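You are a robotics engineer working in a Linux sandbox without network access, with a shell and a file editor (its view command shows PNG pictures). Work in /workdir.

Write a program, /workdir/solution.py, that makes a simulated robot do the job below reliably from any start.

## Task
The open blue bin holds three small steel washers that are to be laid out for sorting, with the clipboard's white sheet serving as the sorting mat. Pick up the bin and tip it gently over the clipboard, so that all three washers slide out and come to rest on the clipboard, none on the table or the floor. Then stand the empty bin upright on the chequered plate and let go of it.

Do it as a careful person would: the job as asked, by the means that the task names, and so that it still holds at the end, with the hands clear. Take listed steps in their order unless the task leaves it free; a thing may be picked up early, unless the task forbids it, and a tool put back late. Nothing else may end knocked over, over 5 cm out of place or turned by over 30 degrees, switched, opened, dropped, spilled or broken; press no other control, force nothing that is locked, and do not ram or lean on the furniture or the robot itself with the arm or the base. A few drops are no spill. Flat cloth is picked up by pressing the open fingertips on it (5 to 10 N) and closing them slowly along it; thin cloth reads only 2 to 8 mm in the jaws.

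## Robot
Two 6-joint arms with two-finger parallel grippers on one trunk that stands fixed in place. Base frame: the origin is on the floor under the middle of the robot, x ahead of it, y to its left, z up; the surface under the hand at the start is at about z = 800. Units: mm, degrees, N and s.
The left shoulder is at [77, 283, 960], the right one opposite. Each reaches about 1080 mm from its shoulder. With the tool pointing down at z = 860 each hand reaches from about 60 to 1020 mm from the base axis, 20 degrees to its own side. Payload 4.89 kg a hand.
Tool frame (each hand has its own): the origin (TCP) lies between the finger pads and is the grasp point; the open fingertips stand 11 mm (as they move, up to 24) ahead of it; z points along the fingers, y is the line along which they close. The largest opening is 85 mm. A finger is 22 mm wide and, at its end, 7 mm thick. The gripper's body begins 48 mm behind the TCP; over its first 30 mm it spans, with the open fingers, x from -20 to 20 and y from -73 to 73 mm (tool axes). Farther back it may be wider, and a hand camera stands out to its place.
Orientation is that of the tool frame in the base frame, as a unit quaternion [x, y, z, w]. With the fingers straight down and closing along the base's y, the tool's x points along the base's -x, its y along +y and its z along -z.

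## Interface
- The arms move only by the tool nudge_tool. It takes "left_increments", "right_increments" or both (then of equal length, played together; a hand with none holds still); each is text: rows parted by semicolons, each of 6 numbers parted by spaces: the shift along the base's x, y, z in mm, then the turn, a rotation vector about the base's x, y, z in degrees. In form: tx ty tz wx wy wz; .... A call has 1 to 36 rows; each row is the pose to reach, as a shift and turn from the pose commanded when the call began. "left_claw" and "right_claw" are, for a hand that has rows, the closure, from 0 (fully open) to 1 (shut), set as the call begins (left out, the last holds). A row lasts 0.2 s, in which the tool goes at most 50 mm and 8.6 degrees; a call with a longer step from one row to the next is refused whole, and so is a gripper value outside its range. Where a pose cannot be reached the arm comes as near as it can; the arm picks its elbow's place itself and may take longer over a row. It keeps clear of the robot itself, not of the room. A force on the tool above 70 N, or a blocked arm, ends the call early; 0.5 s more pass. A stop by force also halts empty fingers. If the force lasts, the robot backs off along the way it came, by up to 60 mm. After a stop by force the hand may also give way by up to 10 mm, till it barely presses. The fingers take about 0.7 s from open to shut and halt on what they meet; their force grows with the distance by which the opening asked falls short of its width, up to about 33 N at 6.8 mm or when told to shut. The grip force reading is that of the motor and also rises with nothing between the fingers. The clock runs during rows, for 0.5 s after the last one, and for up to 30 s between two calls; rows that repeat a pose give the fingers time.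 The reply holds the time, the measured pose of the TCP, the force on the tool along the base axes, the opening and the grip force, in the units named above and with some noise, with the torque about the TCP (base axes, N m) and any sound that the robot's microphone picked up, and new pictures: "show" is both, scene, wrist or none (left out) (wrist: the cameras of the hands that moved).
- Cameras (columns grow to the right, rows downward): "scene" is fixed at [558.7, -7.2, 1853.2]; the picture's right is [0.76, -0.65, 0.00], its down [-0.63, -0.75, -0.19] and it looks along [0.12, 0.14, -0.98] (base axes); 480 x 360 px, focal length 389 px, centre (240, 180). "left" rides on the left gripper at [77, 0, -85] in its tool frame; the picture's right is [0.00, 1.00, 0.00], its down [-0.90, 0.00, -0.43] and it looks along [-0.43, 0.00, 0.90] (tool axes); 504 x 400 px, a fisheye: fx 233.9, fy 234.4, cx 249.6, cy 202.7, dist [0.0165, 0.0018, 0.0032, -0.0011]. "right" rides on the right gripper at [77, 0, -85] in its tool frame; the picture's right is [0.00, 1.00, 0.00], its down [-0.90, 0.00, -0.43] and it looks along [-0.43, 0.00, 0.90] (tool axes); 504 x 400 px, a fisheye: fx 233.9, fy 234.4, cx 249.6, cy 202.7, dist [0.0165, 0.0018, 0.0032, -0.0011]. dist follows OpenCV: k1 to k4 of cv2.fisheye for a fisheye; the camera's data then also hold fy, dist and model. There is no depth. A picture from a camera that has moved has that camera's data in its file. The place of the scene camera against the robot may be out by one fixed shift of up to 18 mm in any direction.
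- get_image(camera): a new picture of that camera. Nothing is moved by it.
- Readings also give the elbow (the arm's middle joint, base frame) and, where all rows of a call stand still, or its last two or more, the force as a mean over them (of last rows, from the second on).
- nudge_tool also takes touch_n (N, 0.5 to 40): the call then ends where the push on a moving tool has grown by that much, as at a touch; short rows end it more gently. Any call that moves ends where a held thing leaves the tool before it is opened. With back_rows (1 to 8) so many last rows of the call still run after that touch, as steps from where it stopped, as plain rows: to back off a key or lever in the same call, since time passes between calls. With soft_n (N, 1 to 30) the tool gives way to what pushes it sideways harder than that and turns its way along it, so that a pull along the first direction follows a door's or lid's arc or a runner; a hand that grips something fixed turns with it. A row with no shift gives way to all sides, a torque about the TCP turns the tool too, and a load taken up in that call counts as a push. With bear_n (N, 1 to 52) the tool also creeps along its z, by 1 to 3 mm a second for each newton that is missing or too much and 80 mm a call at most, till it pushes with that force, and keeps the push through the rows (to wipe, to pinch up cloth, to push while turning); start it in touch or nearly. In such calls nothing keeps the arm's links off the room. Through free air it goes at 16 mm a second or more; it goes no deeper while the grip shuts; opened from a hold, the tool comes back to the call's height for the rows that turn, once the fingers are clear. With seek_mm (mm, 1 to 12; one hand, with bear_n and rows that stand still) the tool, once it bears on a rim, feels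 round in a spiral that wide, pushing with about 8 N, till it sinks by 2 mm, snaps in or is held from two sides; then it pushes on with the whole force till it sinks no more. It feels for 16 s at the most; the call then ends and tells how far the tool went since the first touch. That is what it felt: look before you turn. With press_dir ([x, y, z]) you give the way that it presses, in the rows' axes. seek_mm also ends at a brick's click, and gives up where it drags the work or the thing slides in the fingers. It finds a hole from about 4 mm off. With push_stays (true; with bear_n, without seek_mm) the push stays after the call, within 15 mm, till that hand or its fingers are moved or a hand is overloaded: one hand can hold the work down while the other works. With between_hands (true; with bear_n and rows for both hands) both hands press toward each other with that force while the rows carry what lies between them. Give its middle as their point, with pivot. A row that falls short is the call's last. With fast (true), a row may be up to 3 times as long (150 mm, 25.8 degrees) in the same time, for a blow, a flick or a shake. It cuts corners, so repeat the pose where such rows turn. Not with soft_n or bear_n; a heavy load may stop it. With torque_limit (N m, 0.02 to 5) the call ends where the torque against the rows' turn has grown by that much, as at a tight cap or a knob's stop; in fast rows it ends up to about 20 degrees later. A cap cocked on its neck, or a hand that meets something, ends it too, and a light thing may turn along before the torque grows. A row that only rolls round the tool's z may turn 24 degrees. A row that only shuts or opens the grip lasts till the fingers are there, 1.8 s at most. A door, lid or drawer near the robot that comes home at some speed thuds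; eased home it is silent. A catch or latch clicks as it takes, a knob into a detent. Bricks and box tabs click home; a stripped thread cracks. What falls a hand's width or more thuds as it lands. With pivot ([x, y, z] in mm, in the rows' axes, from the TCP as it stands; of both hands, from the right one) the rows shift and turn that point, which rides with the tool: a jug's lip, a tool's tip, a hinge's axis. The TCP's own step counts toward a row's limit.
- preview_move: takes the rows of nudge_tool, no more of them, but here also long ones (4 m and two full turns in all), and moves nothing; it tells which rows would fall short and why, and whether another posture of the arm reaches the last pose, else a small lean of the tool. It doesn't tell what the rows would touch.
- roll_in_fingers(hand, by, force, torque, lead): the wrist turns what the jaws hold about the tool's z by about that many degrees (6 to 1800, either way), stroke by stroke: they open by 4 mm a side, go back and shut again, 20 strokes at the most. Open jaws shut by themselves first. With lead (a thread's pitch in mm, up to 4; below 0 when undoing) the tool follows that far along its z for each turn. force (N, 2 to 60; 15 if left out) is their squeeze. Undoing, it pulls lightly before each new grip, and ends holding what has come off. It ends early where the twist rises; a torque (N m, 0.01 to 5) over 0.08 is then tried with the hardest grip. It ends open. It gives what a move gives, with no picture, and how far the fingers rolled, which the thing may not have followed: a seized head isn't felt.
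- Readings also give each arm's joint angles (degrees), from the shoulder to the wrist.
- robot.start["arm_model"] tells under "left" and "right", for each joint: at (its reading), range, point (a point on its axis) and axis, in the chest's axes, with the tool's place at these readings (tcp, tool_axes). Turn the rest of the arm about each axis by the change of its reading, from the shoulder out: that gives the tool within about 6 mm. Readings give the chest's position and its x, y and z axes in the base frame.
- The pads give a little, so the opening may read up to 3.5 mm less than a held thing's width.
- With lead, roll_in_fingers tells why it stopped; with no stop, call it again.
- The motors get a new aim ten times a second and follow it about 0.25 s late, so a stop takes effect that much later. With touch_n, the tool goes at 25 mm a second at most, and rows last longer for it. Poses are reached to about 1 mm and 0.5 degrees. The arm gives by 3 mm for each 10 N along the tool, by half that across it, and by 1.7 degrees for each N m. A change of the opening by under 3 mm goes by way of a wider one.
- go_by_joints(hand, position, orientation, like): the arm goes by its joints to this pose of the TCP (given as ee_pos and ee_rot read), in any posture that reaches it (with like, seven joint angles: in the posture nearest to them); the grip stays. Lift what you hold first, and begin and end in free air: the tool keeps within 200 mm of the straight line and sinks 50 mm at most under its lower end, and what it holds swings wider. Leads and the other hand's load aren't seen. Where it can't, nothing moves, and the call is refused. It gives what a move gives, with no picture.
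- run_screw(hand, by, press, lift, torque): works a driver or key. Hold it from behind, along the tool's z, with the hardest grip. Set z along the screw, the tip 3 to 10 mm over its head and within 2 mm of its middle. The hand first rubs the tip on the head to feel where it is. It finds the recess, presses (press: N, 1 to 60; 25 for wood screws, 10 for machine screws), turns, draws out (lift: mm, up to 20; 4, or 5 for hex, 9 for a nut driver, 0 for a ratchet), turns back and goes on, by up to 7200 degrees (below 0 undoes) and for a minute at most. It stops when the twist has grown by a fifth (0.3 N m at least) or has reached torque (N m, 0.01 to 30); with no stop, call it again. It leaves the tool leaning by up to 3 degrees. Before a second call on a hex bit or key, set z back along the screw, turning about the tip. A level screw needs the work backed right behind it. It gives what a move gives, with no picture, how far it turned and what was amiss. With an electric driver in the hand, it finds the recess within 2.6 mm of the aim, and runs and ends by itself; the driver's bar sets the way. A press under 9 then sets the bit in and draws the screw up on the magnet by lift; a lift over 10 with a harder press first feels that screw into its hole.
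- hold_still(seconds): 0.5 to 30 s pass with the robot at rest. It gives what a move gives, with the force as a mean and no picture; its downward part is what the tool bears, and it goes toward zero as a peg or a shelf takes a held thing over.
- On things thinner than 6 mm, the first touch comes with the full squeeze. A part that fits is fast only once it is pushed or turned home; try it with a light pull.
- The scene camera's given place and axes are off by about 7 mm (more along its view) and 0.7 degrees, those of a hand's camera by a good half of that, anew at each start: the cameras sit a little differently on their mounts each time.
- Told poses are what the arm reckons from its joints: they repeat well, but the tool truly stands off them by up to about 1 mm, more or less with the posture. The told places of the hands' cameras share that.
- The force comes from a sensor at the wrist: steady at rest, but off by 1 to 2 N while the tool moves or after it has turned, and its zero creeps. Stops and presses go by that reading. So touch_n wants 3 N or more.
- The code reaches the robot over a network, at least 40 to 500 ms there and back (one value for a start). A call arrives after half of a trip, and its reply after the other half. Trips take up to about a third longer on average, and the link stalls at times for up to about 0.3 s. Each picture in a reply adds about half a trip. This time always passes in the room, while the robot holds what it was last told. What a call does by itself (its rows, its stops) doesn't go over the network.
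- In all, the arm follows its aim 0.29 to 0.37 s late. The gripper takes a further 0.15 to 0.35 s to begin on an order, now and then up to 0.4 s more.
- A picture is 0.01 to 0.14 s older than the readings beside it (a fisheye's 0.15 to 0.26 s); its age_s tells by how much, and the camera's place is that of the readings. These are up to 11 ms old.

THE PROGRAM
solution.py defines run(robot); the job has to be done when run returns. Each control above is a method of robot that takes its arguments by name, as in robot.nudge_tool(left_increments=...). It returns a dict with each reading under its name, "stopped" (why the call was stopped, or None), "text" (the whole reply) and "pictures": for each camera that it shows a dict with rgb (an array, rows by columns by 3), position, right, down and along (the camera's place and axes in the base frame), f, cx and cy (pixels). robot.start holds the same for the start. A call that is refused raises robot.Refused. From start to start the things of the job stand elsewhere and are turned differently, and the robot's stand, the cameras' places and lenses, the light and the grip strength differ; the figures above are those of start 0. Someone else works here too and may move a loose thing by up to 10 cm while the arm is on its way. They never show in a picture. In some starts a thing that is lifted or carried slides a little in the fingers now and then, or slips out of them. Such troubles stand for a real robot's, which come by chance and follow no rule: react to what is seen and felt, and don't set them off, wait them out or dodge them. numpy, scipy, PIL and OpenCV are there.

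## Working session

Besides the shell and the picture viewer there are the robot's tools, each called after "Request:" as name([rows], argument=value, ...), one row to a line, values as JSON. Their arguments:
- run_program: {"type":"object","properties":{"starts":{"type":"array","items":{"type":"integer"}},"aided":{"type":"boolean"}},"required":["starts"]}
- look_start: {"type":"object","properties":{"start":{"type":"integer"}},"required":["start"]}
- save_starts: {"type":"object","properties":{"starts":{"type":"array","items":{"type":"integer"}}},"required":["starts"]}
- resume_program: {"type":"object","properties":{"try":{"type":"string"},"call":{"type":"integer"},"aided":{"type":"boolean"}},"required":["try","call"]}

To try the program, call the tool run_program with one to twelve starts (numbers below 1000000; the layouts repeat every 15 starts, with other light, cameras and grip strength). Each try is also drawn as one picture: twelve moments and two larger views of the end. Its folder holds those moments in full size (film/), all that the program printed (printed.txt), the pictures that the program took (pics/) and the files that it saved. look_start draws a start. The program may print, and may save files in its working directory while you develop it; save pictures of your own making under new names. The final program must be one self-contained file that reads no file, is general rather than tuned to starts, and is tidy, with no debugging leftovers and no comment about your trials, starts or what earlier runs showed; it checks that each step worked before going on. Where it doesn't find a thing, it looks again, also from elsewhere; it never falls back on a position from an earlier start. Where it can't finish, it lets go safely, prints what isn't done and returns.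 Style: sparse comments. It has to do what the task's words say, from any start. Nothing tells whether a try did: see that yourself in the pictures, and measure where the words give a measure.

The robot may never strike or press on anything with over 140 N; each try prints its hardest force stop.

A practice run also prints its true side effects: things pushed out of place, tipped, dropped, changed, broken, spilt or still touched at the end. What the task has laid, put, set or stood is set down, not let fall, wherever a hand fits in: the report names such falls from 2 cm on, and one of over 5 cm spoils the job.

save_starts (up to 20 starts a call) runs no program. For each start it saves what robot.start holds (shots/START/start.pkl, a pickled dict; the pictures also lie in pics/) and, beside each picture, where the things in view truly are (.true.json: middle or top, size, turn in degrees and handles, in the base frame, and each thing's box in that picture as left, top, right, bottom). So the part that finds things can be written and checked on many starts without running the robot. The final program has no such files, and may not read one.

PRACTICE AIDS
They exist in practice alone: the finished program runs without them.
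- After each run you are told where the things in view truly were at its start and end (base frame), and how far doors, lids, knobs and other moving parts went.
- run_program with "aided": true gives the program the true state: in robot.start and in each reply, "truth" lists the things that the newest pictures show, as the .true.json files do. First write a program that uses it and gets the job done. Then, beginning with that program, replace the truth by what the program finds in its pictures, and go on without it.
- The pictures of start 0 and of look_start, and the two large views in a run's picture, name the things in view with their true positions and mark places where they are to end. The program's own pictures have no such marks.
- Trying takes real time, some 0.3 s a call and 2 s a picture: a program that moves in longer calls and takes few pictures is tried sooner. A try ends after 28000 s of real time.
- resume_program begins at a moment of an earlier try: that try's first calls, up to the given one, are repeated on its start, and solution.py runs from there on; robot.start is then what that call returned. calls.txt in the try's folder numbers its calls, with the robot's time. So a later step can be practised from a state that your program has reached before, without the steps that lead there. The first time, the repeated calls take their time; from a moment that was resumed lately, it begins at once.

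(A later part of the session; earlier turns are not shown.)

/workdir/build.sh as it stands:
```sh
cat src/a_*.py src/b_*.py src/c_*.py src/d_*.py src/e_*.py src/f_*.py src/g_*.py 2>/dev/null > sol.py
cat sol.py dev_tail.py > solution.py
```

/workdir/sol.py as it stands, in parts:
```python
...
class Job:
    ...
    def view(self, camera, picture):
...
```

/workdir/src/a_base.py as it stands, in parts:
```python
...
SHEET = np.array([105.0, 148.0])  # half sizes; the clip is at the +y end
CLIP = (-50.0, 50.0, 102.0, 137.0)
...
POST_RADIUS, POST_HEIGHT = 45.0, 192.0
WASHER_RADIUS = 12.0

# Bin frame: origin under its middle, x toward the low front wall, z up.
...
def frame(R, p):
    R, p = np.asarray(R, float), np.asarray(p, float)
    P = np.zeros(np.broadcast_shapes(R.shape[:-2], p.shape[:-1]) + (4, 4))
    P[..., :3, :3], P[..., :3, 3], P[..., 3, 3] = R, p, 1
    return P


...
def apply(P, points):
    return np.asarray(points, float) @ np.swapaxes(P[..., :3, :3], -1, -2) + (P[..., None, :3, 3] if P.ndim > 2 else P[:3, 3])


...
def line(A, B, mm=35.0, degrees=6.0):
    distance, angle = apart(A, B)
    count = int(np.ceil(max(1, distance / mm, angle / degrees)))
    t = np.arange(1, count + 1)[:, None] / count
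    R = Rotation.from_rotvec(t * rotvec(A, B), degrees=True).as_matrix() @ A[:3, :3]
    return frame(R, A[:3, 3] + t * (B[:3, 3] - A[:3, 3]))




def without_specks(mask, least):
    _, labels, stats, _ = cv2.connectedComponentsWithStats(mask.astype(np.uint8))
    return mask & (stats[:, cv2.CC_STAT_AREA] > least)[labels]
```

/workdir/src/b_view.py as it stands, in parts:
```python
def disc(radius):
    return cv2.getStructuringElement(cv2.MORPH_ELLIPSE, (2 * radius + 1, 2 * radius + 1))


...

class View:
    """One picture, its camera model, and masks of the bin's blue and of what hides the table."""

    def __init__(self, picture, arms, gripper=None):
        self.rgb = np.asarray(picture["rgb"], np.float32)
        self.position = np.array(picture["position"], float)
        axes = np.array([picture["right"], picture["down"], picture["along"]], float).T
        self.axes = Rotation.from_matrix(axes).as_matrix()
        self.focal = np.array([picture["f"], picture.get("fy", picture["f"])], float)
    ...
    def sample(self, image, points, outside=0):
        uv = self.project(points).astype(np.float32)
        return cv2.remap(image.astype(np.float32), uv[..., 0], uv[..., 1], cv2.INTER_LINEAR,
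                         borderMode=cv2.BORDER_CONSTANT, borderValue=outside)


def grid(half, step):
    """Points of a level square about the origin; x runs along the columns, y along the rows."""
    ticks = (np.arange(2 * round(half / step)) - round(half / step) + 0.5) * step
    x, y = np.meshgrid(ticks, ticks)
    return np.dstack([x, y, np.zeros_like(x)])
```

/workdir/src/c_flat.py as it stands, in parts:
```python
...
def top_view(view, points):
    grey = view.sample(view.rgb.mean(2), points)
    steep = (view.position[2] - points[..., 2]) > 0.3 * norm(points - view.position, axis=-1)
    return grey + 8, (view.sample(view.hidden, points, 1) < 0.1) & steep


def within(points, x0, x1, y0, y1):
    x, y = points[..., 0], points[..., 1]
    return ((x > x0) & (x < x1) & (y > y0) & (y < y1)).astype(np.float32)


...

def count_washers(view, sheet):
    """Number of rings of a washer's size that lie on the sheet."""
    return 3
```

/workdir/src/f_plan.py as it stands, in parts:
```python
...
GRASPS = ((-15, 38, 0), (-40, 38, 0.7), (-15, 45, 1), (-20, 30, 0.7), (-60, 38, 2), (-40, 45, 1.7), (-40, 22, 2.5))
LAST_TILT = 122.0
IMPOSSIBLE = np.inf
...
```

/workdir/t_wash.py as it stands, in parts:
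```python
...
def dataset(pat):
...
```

View /workdir/v/m.png

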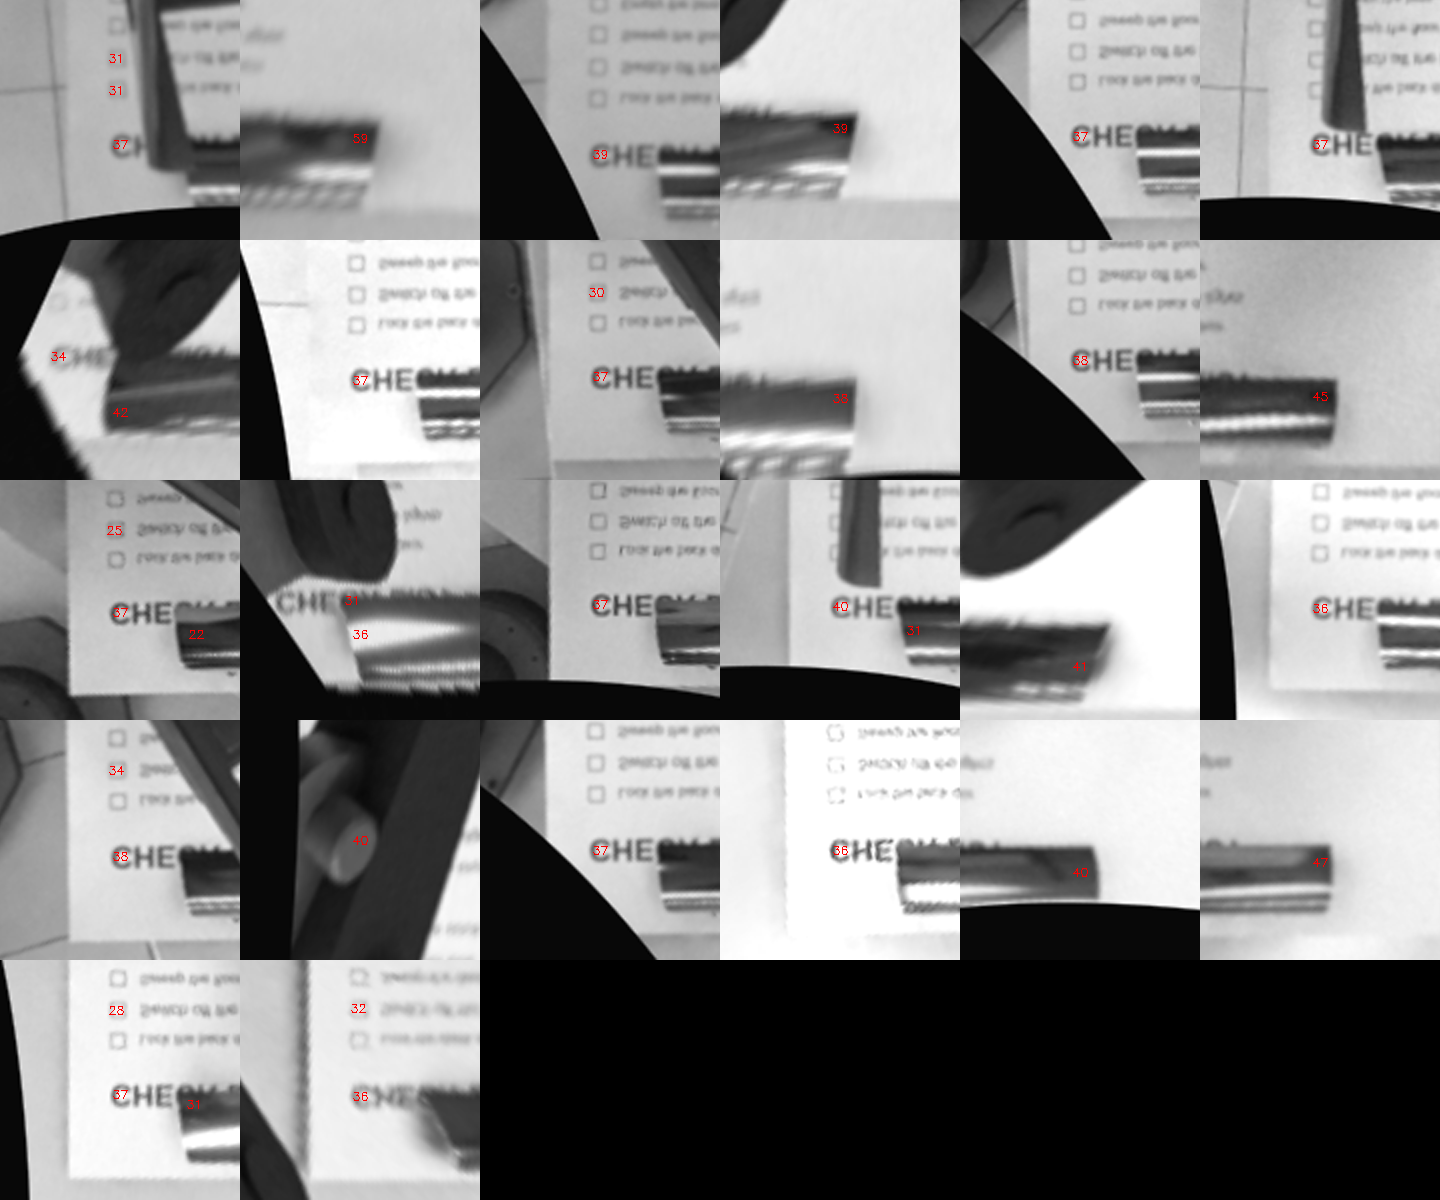

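```bash
cd /workdir && head -52 runs/015_start27/trace.txt | cut -c1-170; echo; cut -c1-170 runs/015_start19/trace.txt | head -70; python3 summ.py 015
```

```text
  0.0 #0 find bin 0.84 <667 181 y180>
  0.0 #0 find sheet 1.33 <650 -236 y-115>
  0.0 #0 find plate 1.33 <342 20 y91>
  0.0 #0 grasp left <-15 72 93.9 y-180.0 t142.0 r0.0> <667 181 y180> <650 -236 y-115> <342 20 y91> [338.5, -436.5]
           TRUE parts bin [670.0, 187.0, 862.0] -90.0 0
           TRUE clipboard [659.0, -232.0, 809.0] -115.0 0
           TRUE chequered [349.0, 22.0, 810.0] -89.0 0
  7.0 #1 travel right 0.00 None
 10.3 #2 travel left 0.14 None
 10.3 #3 refit 1.00 <665 182 804.1 y179.5 t0.6 r-0.6>
 14.7 #4 down True -3.48 893.80
 14.7 #5 refit 0.98 <666 182 804.5 y179.7 t0.3 r-0.2>
           TRUE parts bin [671.0, 182.0, 863.0] -90.0 0
 17.2 #7 closed 0.99 <666 177 804.1 y179.2 t0.6 r-0.4> <-15 67 90.2 y-179.6 t141.9 r0.4> 3.20
 19.1 #11 hold 1.00 <668 182 801.9 y178.8 t0.4 r0.1> <-14 72 138.7 y-179.3 t141.3 r0.1> 3.20
 19.1 #11 track sheet 1.29 1.29 <646 -232 y-115>
           TRUE parts bin [670.0, 170.0, 892.0] -89.0 11
           TRUE parts bin [669.0, 171.0, 876.0] -89.0 10
           TRUE parts bin [672.0, 183.0, 863.0] -91.0 0
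 25.6 #14 stopped stopped in row 12 (left hand): the force on the tool changed by as much as was asked; the commanded 
 29.7 #16 regrasp
 29.7 #19 track sheet 1.37 1.37 <650 -232 y-115>
 29.7 #19 track plate 0.67 0.67 <346 24 y91>
 29.7 #19 grasp left <-15 72 93.9 y-180.0 t142.0 r0.0> <668 183 803.5 y178.8 t0.6 r-0.6> <650 -232 y-115> <346 24 y91> [338.5, -436.5]
 33.2 #20 travel left 0.24 None
 33.2 #21 refit 1.00 <668 182 800.3 y179.1 t0.5 r-0.4>
 37.6 #22 down True -0.41 893.40
 37.6 #23 refit 0.99 <667 182 800.7 y179.1 t0.2 r-0.1>
 40.0 #25 closed 0.99 <668 182 800.7 y178.6 t0.5 r-0.1> <-16 72 92.9 y-179.4 t142.5 r0.7> 3.20
           TRUE parts bin [674.0, 184.0, 862.0] -92.0 0
 41.9 #29 hold 1.00 <671 182 800.5 y177.9 t0.7 r0.4> <-15 73 139.5 y-178.8 t141.9 r0.8> 3.20
 41.9 #29 track sheet 1.28 1.28 <646 -232 y-115>
           TRUE parts bin [672.0, 172.0, 895.0] -90.0 10
           TRUE parts bin [671.0, 173.0, 879.0] -90.0 9
           TRUE parts bin [674.0, 183.0, 863.0] -91.0 0
 48.5 #32 stopped stopped in row 12 (left hand): the force on the tool changed by as much as was asked; the commanded 
 52.3 #34 regrasp
 52.3 #37 track sheet 1.36 1.36 <650 -232 y-115>
 52.3 #37 track plate 0.69 0.69 <346 24 y91>
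 52.3 #37 grasp left <-15 72 93.9 y-180.0 t142.0 r0.0> <670 183 802.2 y178.0 t0.4 r-0.4> <650 -232 y-115> <346 24 y91> [338.5, -436.5]
 55.5 #38 travel left 0.29 None
 55.5 #39 refit 1.00 <670 182 799.9 y179.0 t0.4 r-0.4>
 59.7 #40 down True 0.48 893.90
 59.7 #41 refit 0.99 <670 182 799.7 y179.0 t0.3 r-0.3>
 62.4 #43 closed 1.00 <670 182 799.8 y178.6 t0.5 r-0.2> <-15 72 94.4 y-179.5 t141.8 r0.7> 3.20
           TRUE parts bin [674.0, 181.0, 905.0] -91.0 2
 64.1 #47 hold 0.99 <669 179 842.9 y178.9 t1.8 r1.8> <-15 72 94.8 y-179.8 t141.9 r1.6> 3.20
 64.1 #47 track sheet 1.30 1.30 <646 -232 y-115>
 64.1 #47 to sheet 3.00 (403.86 [-0.0, 0.0, -0.0])
           TRUE parts bin [608.0, -249.0, 903.0] 134.0 2
 71.6 #51 hold 1.00 <612 -248 840.3 y43.7 t1.6 r-0.8> <-13 73 102.0 y-179.6 t142.5 r1.1> 3.20
 71.6 #51 track sheet 0.20 0.20 <646 -232 y-115>

  0.0 #0 find bin 0.89 <830 -135 y-0>
  0.0 #0 find sheet 1.25 <626 196 y-125>
  0.0 #0 find plate 0.97 <1098 256 y142>
  0.0 #0 grasp left <-40 -72 93.9 y-180.0 t142.0 r0.0> <830 -135 y-0> <626 196 y-125> <1098 256 y142> [1158.9, 497.0]
           TRUE parts bin [828.0, -140.0, 862.0] 90.0 0
           TRUE clipboard [629.0, 187.0, 809.0] -126.0 0
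           TRUE chequered [1093.0, 244.0, 810.0] 142.0 0
  7.8 #1 travel right 0.00 None
 15.6 #3 travel left 0.14 None
 15.6 #4 refit 1.00 <825 -143 795.8 y0.3 t0.5 r-0.1>
 20.3 #6 down True 4.06 894.20
 20.3 #7 refit 1.00 <826 -142 796.5 y0.5 t0.2 r-0.1>
           TRUE parts bin [828.0, -143.0, 863.0] 90.0 0
 22.8 #9 closed 1.00 <825 -145 796.7 y0.5 t0.4 r-0.2> <-41 -70 97.1 y179.4 t142.1 r-1.0> 3.20
           TRUE parts bin [828.0, -143.0, 907.0] 90.0 1
 24.4 #13 hold 1.00 <825 -146 844.8 y1.0 t1.8 r-1.7> <-41 -72 92.8 y179.0 t141.8 r-1.7> 3.20
 24.4 #13 track sheet 0.72 0.72 <618 192 y-125>
 24.4 #13 to sheet 4.40 (135.99 [-74.1, 30.3, -0.0])
           TRUE parts bin [552.0, 210.0, 890.0] -135.0 6
 31.6 #17 hold 1.00 <558 208 827.0 y135.6 t6.1 r-0.5> <-48 -70 107.0 y179.7 t135.9 r-1.7> 3.20
 31.6 #17 track sheet 0.17 0.17 <618 192 y-125>
           TRUE parts bin [552.0, 209.0, 909.0] -135.0 1
           TRUE parts bin [818.0, -142.0, 884.0] 90.0 9
 40.0 #20 hold 0.95 <804 -146 823.1 y0.8 t9.1 r-1.9> <-46 -73 122.8 y-179.8 t127.3 r-2.9> 3.20
           TRUE parts bin [818.0, -140.0, 890.0] 91.0 2
           TRUE parts bin [818.0, -141.0, 865.0] 90.0 1
 44.2 #22 stopped stopped in row 12 (left hand): the force on the tool changed by as much as was asked; the commanded 
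           TRUE parts bin [818.0, -142.0, 862.0] 90.0 0
 48.1 #24 regrasp
 48.1 #27 track sheet 0.78 0.78 <618 184 y-126>
 48.1 #27 track plate 0.92 0.99 <1086 244 y142>
 48.1 #27 grasp left <-40 -72 93.9 y-180.0 t142.0 r0.0> <815 -143 802.6 y0.4 t0.5 r0.4> <618 184 y-126> <1086 244 y142> [1158.9, 497.0]
 52.4 #28 travel left 0.14 None
 52.4 #29 refit 1.00 <814 -143 800.2 y0.9 t1.0 r-0.2>
 56.6 #30 down True -0.99 894.00
 56.6 #31 refit 1.00 <815 -143 800.1 y1.0 t0.5 r-0.3>
 59.1 #33 closed 1.00 <814 -144 800.1 y1.2 t0.6 r-0.4> <-40 -72 93.2 y179.4 t142.5 r-1.1> 3.20
           TRUE parts bin [817.0, -144.0, 906.0] 91.0 2
 60.8 #37 hold 1.00 <814 -147 843.4 y1.2 t2.0 r-2.0> <-40 -72 93.2 y179.6 t142.4 r-2.2> 2.70
 60.8 #37 track sheet 0.70 0.70 <618 192 y-126>
 60.8 #37 to sheet 4.55 (136.24 [-74.1, 30.3, -0.0])
           TRUE parts bin [552.0, 210.0, 895.0] -134.0 5
 68.2 #41 hold 1.00 <557 208 831.9 y136.3 t4.7 r-0.1> <-45 -71 104.7 y179.6 t137.7 r-1.8> 3.20
 68.2 #41 track sheet 0.18 0.18 <618 192 y-126>
           TRUE parts bin [602.0, 180.0, 966.0] -135.0 40
 72.0 #45 hold 1.00 <631 154 916.7 y135.8 t40.0 r0.8> <-47 -71 106.2 y179.9 t137.3 r-1.7> 2.70
 72.0 #45 track sheet 0.48 0.48 <622 192 y-126>
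           TRUE parts bin [646.0, 162.0, 965.0] -134.0 76
 75.4 #49 hold 1.00 <692 122 950.6 y137.0 t76.2 r-0.3> <-46 -71 104.8 y179.9 t136.9 r-2.3> 2.70
 75.4 #49 track sheet 0.47 0.47 <618 192 y-126>
           TRUE parts bin [593.0, 210.0, 946.0] -134.0 115
 81.7 #51 hold 0.99 <634 173 973.8 y135.6 t115.9 r-0.2> <-45 -70 105.3 y179.8 t137.3 r-1.7> 3.20
           TRUE parts bin [641.0, 162.0, 975.0] -134.0 76
 84.0 #53 hold 0.97 <687 122 960.4 y136.5 t76.1 r-0.5> <-45 -70 104.6 y-179.9 t137.2 r-2.3> 3.20
 84.0 #53 washers 3 115.93
           TRUE parts bin [549.0, 212.0, 904.0] -134.0 3
 86.9 #57 hold 1.00 <548 215 841.8 y136.8 t2.8 r-0.2> <-48 -70 111.5 y179.2 t140.8 r-1.9> 2.70
 86.9 #57 track plate 0.81 0.81 <1082 240 y142>
 86.9 #57 to plate 1.24 <1082 240 y-38>
           TRUE parts bin [1039.0, 242.0, 897.0] 37.0 5
           TRUE parts bin [1083.0, 244.0, 901.0] 51.0 5
 96.7 #62 hold 0.94 <1074 247 838.6 y-38.9 t4.4 r0.0> <-45 -71 116.2 y-180.0 t135.8 r-2.9> 2.70
 96.7 #62 track plate 0.02 0.04 <1082 240 y142>
           TRUE parts bin [1082.0, 244.0, 892.0] 51.0 1
           TRUE parts bin [1083.0, 244.0, 884.0] 51.0 1
100.1 #64 stopped stopped in row 5 (left hand): the force on the tool changed by as much as was asked; the commanded p
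100.1 #64 lowered True <1077 243 820.9 y-38.9 t0.2 r-0.1>
           TRUE parts bin [1083.0, 243.0, 882.0] 51.0 0
104.0 #67 refit 1.00 <1076 244 820.9 y-38.8 t0.1 r-0.1>
111.6 #68 travel left 0.00 None
015_start15 down T -8.32 z894.30 [t72 x+0 z+2 r+4] q0.63 [t71 x-4 z+4 r+5] w3/116 [t2 x+5 z-7 r-1] low T 827.9 W3
015_start16 down T 1.96 z894.00 [t0 x-1 z+7 r+0] w3/116 [t0 x+0 z+6 r+0] low T 822.1 W3
015_start17 down T -2.10 z894.10 [t1 x-1 z+5 r+0] [t37 x-3 z+4 r+2] [t72 x-3 z+1 r+4] w3/116 [t0 x+0 z+5 r+1] [t0 x+1 z+10 r-0] low T 821.0 W3
015_start18 down T -1.86 z894.20 w3/116 low T 820.6 W3
015_start19 down T 4.06 z894.20 [t6 x-7 z+14 r-6] [t9 x+2 z+16 r-9] REGRASP@48.1 down T -0.99 z894.00 [t5 x-5 z+12 r-5] w3/116 [t3 x-3 z+7 r+4] [t4 x+3 z+5 r-5] low T 820.9 W3
015_start20 down T 4.93 z894.40 [t1 x+2 z+12 r+1] [t73 x-1 z+3 r+4] [t71 x+2 z-0 r+5] w3/116 low T 821.8 W3
015_start21 down T 4.38 z893.30 [t0 x-2 z+5 r+0] w3/116 [t0 x+1 z+7 r-0] low T 818.2 W3
015_start22 down T 1.49 z894.30 [t0 x+2 z+5 r+0] w3/115 [t1 x+2 z+14 r+0] low T 820.7 W3
015_start23 down T -6.22 z893.20 [t73 x-3 z+3 r+3] w3/116 [t1 x-1 z+9 r+2] low T 818.2 W3
015_start24 down T -2.60 z894.80 w3/116 low T 821.7 W3
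015_start26 down F -9.90 z897.80 w3/116 low T 833.1 W3
015_start27 down T -3.48 z893.80 REGRASP@29.7 down T -0.41 z893.40 REGRASP@52.3 down T 0.48 z893.90 [t2 x+2 z+7 r+1] w3/115 low T 820.9 SHORT SHORT SHORT SHORT SHORT SHORT SHORT
```

```bash
cd /workdir && cp -r src src_v2 && grep -h "travel.*inf" runs/01[345]*/trace.txt | head -3; python3 - <<'EOF'
import re
def sub(path, old, new, count=1):
    s=open(path).read()
    assert old in s,(path,old[:60])
    open(path,'w').write(s.replace(old,new,count))

sub('src/a_base.py','''    return frame(R, A[:3, 3] + t * (B[:3, 3] - A[:3, 3]))
''','''    return frame(R, A[:3, 3] + t * (B[:3, 3] - A[:3, 3]))
''')
sub('src/a_base.py','WASHER_RADIUS = 12.0\n','WASHER_RADII = 6.3, 11.8\n')
s=open('src/a_base.py').read()
i=s.index('\n\n\n\ndef without_specks')
open('src/a_base.py','w').write(s[:i]+'\n\n')
sub('src/b_view.py','class View:','''def without_specks(mask, least):
    _, labels, stats, _ = cv2.connectedComponentsWithStats(mask.astype(np.uint8))
    return mask & (stats[:, cv2.CC_STAT_AREA] > least)[labels]


class View:''')

s=open('src/c_flat.py').read()
s=s[:s.index('def count_washers')]+'''def count_washers(view, sheet):
    """Number of rings of a washer's size on the sheet, told by the direction of their two edges."""
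    local = grid(160, 1.0)
    points = apply(sheet, (local + [0, 0, 2]).reshape(-1, 3)).reshape(local.shape)
    in_bin = cv2.morphologyEx(view.blue.astype(np.uint8), cv2.MORPH_CLOSE, disc(15))
    gy, gx = np.gradient(np.log(cv2.GaussianBlur(top_view(view, points)[0], (0, 0), 0.6)))
    edges = (gx + 1j * gy) ** 2 / (gx ** 2 + gy ** 2 + 0.012 ** 2) * (view.sample(in_bin, points, 1) < 0.1)
    offsets = np.add.outer(1j * np.arange(-16, 17), np.arange(-16, 17))
    rims = [np.exp(-(np.abs(offsets) - radius) ** 2 / 2) for radius in WASHER_RADII]
    ring = np.mean([rim / rim.sum() for rim in rims], 0) * np.exp(2j * np.angle(offsets))
    score = cv2.filter2D(edges.real, -1, ring.real) + cv2.filter2D(edges.imag, -1, ring.imag)
    score *= within(local, -SHEET[0], SHEET[0], -SHEET[1], CLIP[2] - 22)
    return int(((score == cv2.dilate(score, disc(6))) & (score > 0.43)).sum())


'''
open('src/c_flat.py','w').write(s)
EOF
tail -3 src/b_view.py src/d_bin.py src/e_arm.py | cat -A | cut -c1-60; sh build.sh; python3 - <<'EOF'
from t_wash import *
for name,kind,v,sh in dataset('runs/015_*'): print(name,kind,count_washers(v,sh),end=' | ')
EOF
cat t_plan.py
```

```text
107.6 #78 travel left inf fell short
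110.4 #83 travel left inf fell short
112.3 #85 travel left inf fell short
15 back 3 | 15 neg 0 | 15 neg 0 | 15 neg 1 | 15 final 3 | 16 back 3 | 16 neg 0 | 16 neg 0 | 16 neg 0 | 16 final 3 | 17 back 3 | 17 neg 0 | 17 neg 0 | 17 neg 0 | 17 final 3 | 18 back 3 | 18 neg 0 | 18 neg 0 | 18 neg 0 | 18 final 3 | 19 back 3 | 19 neg 0 | 19 neg 0 | 19 neg 0 | 19 final 3 | 20 back 3 | 20 neg 0 | 20 neg 0 | 20 neg 0 | 20 final 3 | 21 back 3 | 21 neg 0 | 21 neg 0 | 21 neg 0 | 21 final 3 | 22 back 3 | 22 neg 0 | 22 neg 0 | 22 neg 0 | 22 final 3 | 23 back 3 | 23 neg 0 | 23 neg 0 | 23 neg 0 | 23 final 3 | 24 back 3 | 24 neg 0 | 24 neg 0 | 24 neg 0 | 24 final 3 | 26 back 3 | 26 neg 0 | 26 neg 0 | 26 neg 0 | 26 final 3 | 27 back 3 | 27 neg 0 | 27 neg 0 | 27 neg 0 | 27 final 0 | from sol import *
from cam import start,truth
import lib,time,sys
np.set_printoptions(precision=0,suppress=True,linewidth=200)
for st in range(15):
    s=start(st);t=truth(st)
    A=np.array([[0,0,0,1.]])
    V=[View(s['pictures'][c],A) for c in ['scene','left','right']]
    post=find_post(V)
    B=flat(*t['bin']['centre'][:2],800,t['bin']['yaw']-90);S=flat(*t['clip']['centre'][:2],SHEET_TOP,t['clip']['yaw']);Pl=flat(*t['plate']['centre'][:2],820,t['plate']['yaw'])
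    t0=time.time();pl,G=choose_grasp(B,S,Pl,post,False);t1=time.time()-t0
    if pl is None: print(st,'none');continue
    places=pl.standing_places(G,Pl)
    c,bins,(yaw,lag)=pl.to_sheet(G,shift(z=46)@B,S,places)
    c2,b2,pose=pl.to_plate(G,bins[-1],places)
    pb=pouring(S,yaw,lag,np.arange(0,121,10));q,r=joints_for(pl.hand,pb@G)
    c0=pl.free_move(lib.pose(s,pl.hand),pl.hover(B,G),B)[0]
    print(st,pl.hand,G[:2,3],round(180-tilt_of(G)),'lag',norm(lag).round(),'in %.1f cost %.1f pour %.1f yaw %.0f | place %.1f yaw %.0f askew %.0f off %.0f'%(c0,c,pl.cost(pb@G,pb),wrap(yaw),c2,yaw_of(pose),wrap(yaw_of(pose)-yaw_of(Pl),180),apart(pose,Pl)[0]),q.min(0),q.max(0),'reach %.0f'%r.min(),'%.1fs'%t1)tail: option used in invalid context -- 3
```

```bash
cd /workdir && python3 -c "
import pickle
L=pickle.load(open('runs/015_start27/log.pkl','rb'))
print([list(r) for n,name,k,r in L if name=='get_image'][0])"; python3 t_plan.py > v/p122.txt; sed -i 's/LAST_TILT = 122.0/LAST_TILT = 125.0/' src/f_plan.py; sh build.sh; python3 t_plan.py > v/p125.txt; cut -c1-200 v/p122.txt; echo; cut -c1-200 v/p125.txt
```

```text
['stopped', 'taken', 'truth']
0 left [-15.  72.] 38 lag 0.0 in 0.1 cost 1.8 pour 0.6 yaw 90 | place 0.4 yaw 49 askew 0 off 0 [ -18.    4.   87.   73.   20. -157.] [ 36.  28. 128. 128. 120. -48.] reach 222 0.5s
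1 left [-15.  72.] 38 lag 0.0 in 0.1 cost 4.7 pour 0.7 yaw 75 | place 3.3 yaw -26 askew 0 off 0 [  -2.   14.   76.   69.   19. -155.] [ 45.  35. 113. 123. 122. -54.] reach 174 1.1s
2 left [-40.  72.] 38 lag 0.0 in 0.2 cost 5.2 pour 0.3 yaw 90 | place 3.9 yaw 35 askew -45 off 0 [ -25.    5.   86.   60.   26. -163.] [ 30.  29. 117. 115. 122. -53.] reach 221 1.0s
3 left [-15.  72.] 38 lag 0.0 in 0.1 cost 5.1 pour 0.7 yaw 60 | place 3.5 yaw 11 askew 30 off 0 [   4.   18.   82.   53.   27. -164.] [ 49.  37.  99. 109. 126. -67.] reach 198 0.8s
4 left [-40. -72.] 38 lag 80.0 in 0.1 cost 4.4 pour 0.6 yaw 135 | place 1.3 yaw -38 askew 0 off 0 [-27.  13.  64.  71.  20. -43.] [ 13.  40. 133. 236. 109. -23.] reach 124 1.0s
5 left [-15. -72.] 38 lag 0.0 in 0.1 cost 5.9 pour 0.5 yaw 75 | place 4.4 yaw 13 askew 90 off 0 [  -5.   33.   56.   48.   22. -159.] [ 33.  49.  80. 105. 126. -68.] reach 95 0.9s
6 left [-15.  72.] 38 lag 0.0 in 0.1 cost 2.3 pour 0.7 yaw 90 | place 0.6 yaw 20 askew 0 off 0 [ -17.   11.   79.   72.   18. -155.] [ 32.  33. 118. 126. 121. -51.] reach 186 0.5s
7 left [-15.  72.] 38 lag 0.0 in 0.1 cost 3.2 pour 0.7 yaw 75 | place 1.5 yaw 77 askew 0 off 0 [ -12.    5.   94.   62.   28. -165.] [ 42.  24. 119. 115. 123. -57.] reach 258 0.6s
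8 left [-15.  72.] 38 lag 0.0 in 0.1 cost 6.0 pour 0.9 yaw 75 | place 4.0 yaw 22 askew -60 off 0 [ -12.   10.   90.   58.   28. -165.] [ 37.  30. 111. 112. 125. -63.] reach 240 1.1s
9 left [-40. -72.] 38 lag 80.0 in 0.1 cost 5.0 pour 0.9 yaw 150 | place 1.1 yaw -80 askew 0 off 0 [-25.  10.  66.  69.  36. -28.] [  8.  39. 142. 257. 103. -11.] reach 133 1.2s
10 left [-15. -72.] 38 lag 0.0 in 0.1 cost 3.2 pour 0.5 yaw 75 | place 1.8 yaw -54 askew -0 off 0 [  -6.   22.   71.   55.   23. -160.] [ 36.  39.  96. 111. 125. -64.] reach 154 0.9s
11 left [-15.  72.] 38 lag 0.0 in 0.3 cost 5.5 pour 0.8 yaw 120 | place 3.5 yaw 58 askew -30 off 0 [ -47.   11.   80.   72.   19. -155.] [  2.  33. 119. 126. 121. -51.] reach 190 0.8s
12 left [-15. -72.] 45 lag 80.0 in 0.0 cost 3.3 pour 0.5 yaw -165 | place 1.2 yaw -89 askew 0 off 0 [24. 40. 25. 49. 64. 29.] [ 56.  62.  80. 185. 156.  53.] reach 19 0.4s
13 left [-15. -72.] 38 lag 0.0 in 0.1 cost 1.9 pour 0.5 yaw 75 | place 0.5 yaw 19 askew 0 off 0 [  -6.   27.   65.   52.   22. -160.] [ 35.  43.  89. 108. 125. -66.] reach 128 0.5s
14 left [-15. -72.] 38 lag 0.0 in 0.1 cost 6.1 pour 0.6 yaw 90 | place 4.7 yaw 62 askew 60 off 0 [ -19.   21.   71.   61.   20. -158.] [ 25.  39. 101. 116. 124. -60.] reach 150 1.7s

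0 left [-15.  72.] 38 lag 0.0 in 0.1 cost 2.7 pour 0.6 yaw 90 | place 0.4 yaw 49 askew 0 off 0 [ -18.    4.   87.   73.   20. -157.] [ 36.  28. 128. 128. 120. -48.] reach 222 0.8s
1 left [-15.  72.] 38 lag 0.0 in 0.1 cost 5.4 pour 0.7 yaw 75 | place 3.3 yaw -26 askew 0 off 0 [  -2.   14.   76.   69.   19. -155.] [ 45.  35. 113. 123. 122. -54.] reach 174 1.1s
2 left [-40.  72.] 45 lag 0.0 in 0.1 cost 5.0 pour 0.2 yaw 75 | place 3.8 yaw 35 askew -45 off 0 [ -22.    6.   95.   58.   40. -161.] [ 33.  28. 106. 108. 132. -65.] reach 267 1.2s
3 left [-15.  72.] 45 lag 0.0 in 0.0 cost 5.0 pour 0.2 yaw 60 | place 3.7 yaw 11 askew 30 off 0 [   4.   18.   79.   66.   30. -152.] [ 50.  35.  99. 109. 132. -62.] reach 185 0.8s
4 left [-15. -72.] 45 lag 80.0 in 0.0 cost 5.1 pour 0.4 yaw 135 | place 1.5 yaw -38 askew 0 off 0 [-25.  14.  63.  64.  25. -46.] [ 13.  41. 135. 221. 112. -24.] reach 121 1.1s
5 left [-15. -72.] 38 lag 0.0 in 0.1 cost 6.8 pour 0.5 yaw 75 | place 4.4 yaw 13 askew 90 off 0 [  -5.   33.   56.   48.   22. -159.] [ 33.  49.  80. 105. 126. -68.] reach 95 1.2s
6 left [-15.  72.] 38 lag 0.0 in 0.1 cost 3.0 pour 0.7 yaw 90 | place 0.6 yaw 20 askew 0 off 0 [ -17.   11.   79.   72.   18. -155.] [ 32.  33. 118. 126. 121. -51.] reach 186 0.6s
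7 left [-15.  72.] 45 lag 0.0 in 0.0 cost 3.2 pour 0.3 yaw 75 | place 1.7 yaw 77 askew 0 off 0 [ -12.    4.   90.   74.   30. -153.] [ 43.  26. 119. 116. 128. -53.] reach 241 0.7s
8 left [-40.  72.] 45 lag 0.0 in 0.0 cost 5.2 pour 0.6 yaw 45 | place 3.6 yaw 37 askew -45 off 0 [  -7.    8.   64.   39.   53. -168.] [ 39.  46. 112. 136. 135. -98.] reach 124 1.1s
9 left [-15. -72.] 45 lag 160.0 in 0.0 cost 5.8 pour 0.3 yaw 135 | place 1.3 yaw -80 askew 0 off 0 [-26.  11.  84.  72.  24. -46.] [ 12.  34. 137. 221. 113. -25.] reach 208 1.2s
10 left [-15. -72.] 38 lag 0.0 in 0.1 cost 4.1 pour 0.5 yaw 75 | place 1.8 yaw -54 askew -0 off 0 [  -6.   22.   71.   55.   23. -160.] [ 36.  39.  96. 111. 125. -64.] reach 154 0.9s
11 left [-15.  72.] 38 lag 0.0 in 0.3 cost 6.4 pour 0.8 yaw 120 | place 3.5 yaw 58 askew -30 off 0 [ -47.   11.   80.   72.   19. -155.] [  2.  33. 119. 126. 121. -51.] reach 190 0.8s
12 left [-15. -72.] 45 lag 80.0 in 0.0 cost 4.1 pour 0.5 yaw -165 | place 1.2 yaw -89 askew 0 off 0 [24. 40. 25. 49. 64. 29.] [ 56.  62.  80. 185. 156.  53.] reach 19 0.4s
13 left [-15. -72.] 38 lag 0.0 in 0.1 cost 2.7 pour 0.5 yaw 75 | place 0.5 yaw 19 askew 0 off 0 [  -6.   27.   65.   52.   22. -160.] [ 35.  43.  89. 108. 125. -66.] reach 128 0.6s
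14 left [-15. -72.] 38 lag 0.0 in 0.1 cost 6.9 pour 0.6 yaw 90 | place 4.7 yaw 62 askew 60 off 0 [ -19.   21.   71.   61.   20. -158.] [ 25.  39. 101. 116. 124. -60.] reach 150 2.1s
```

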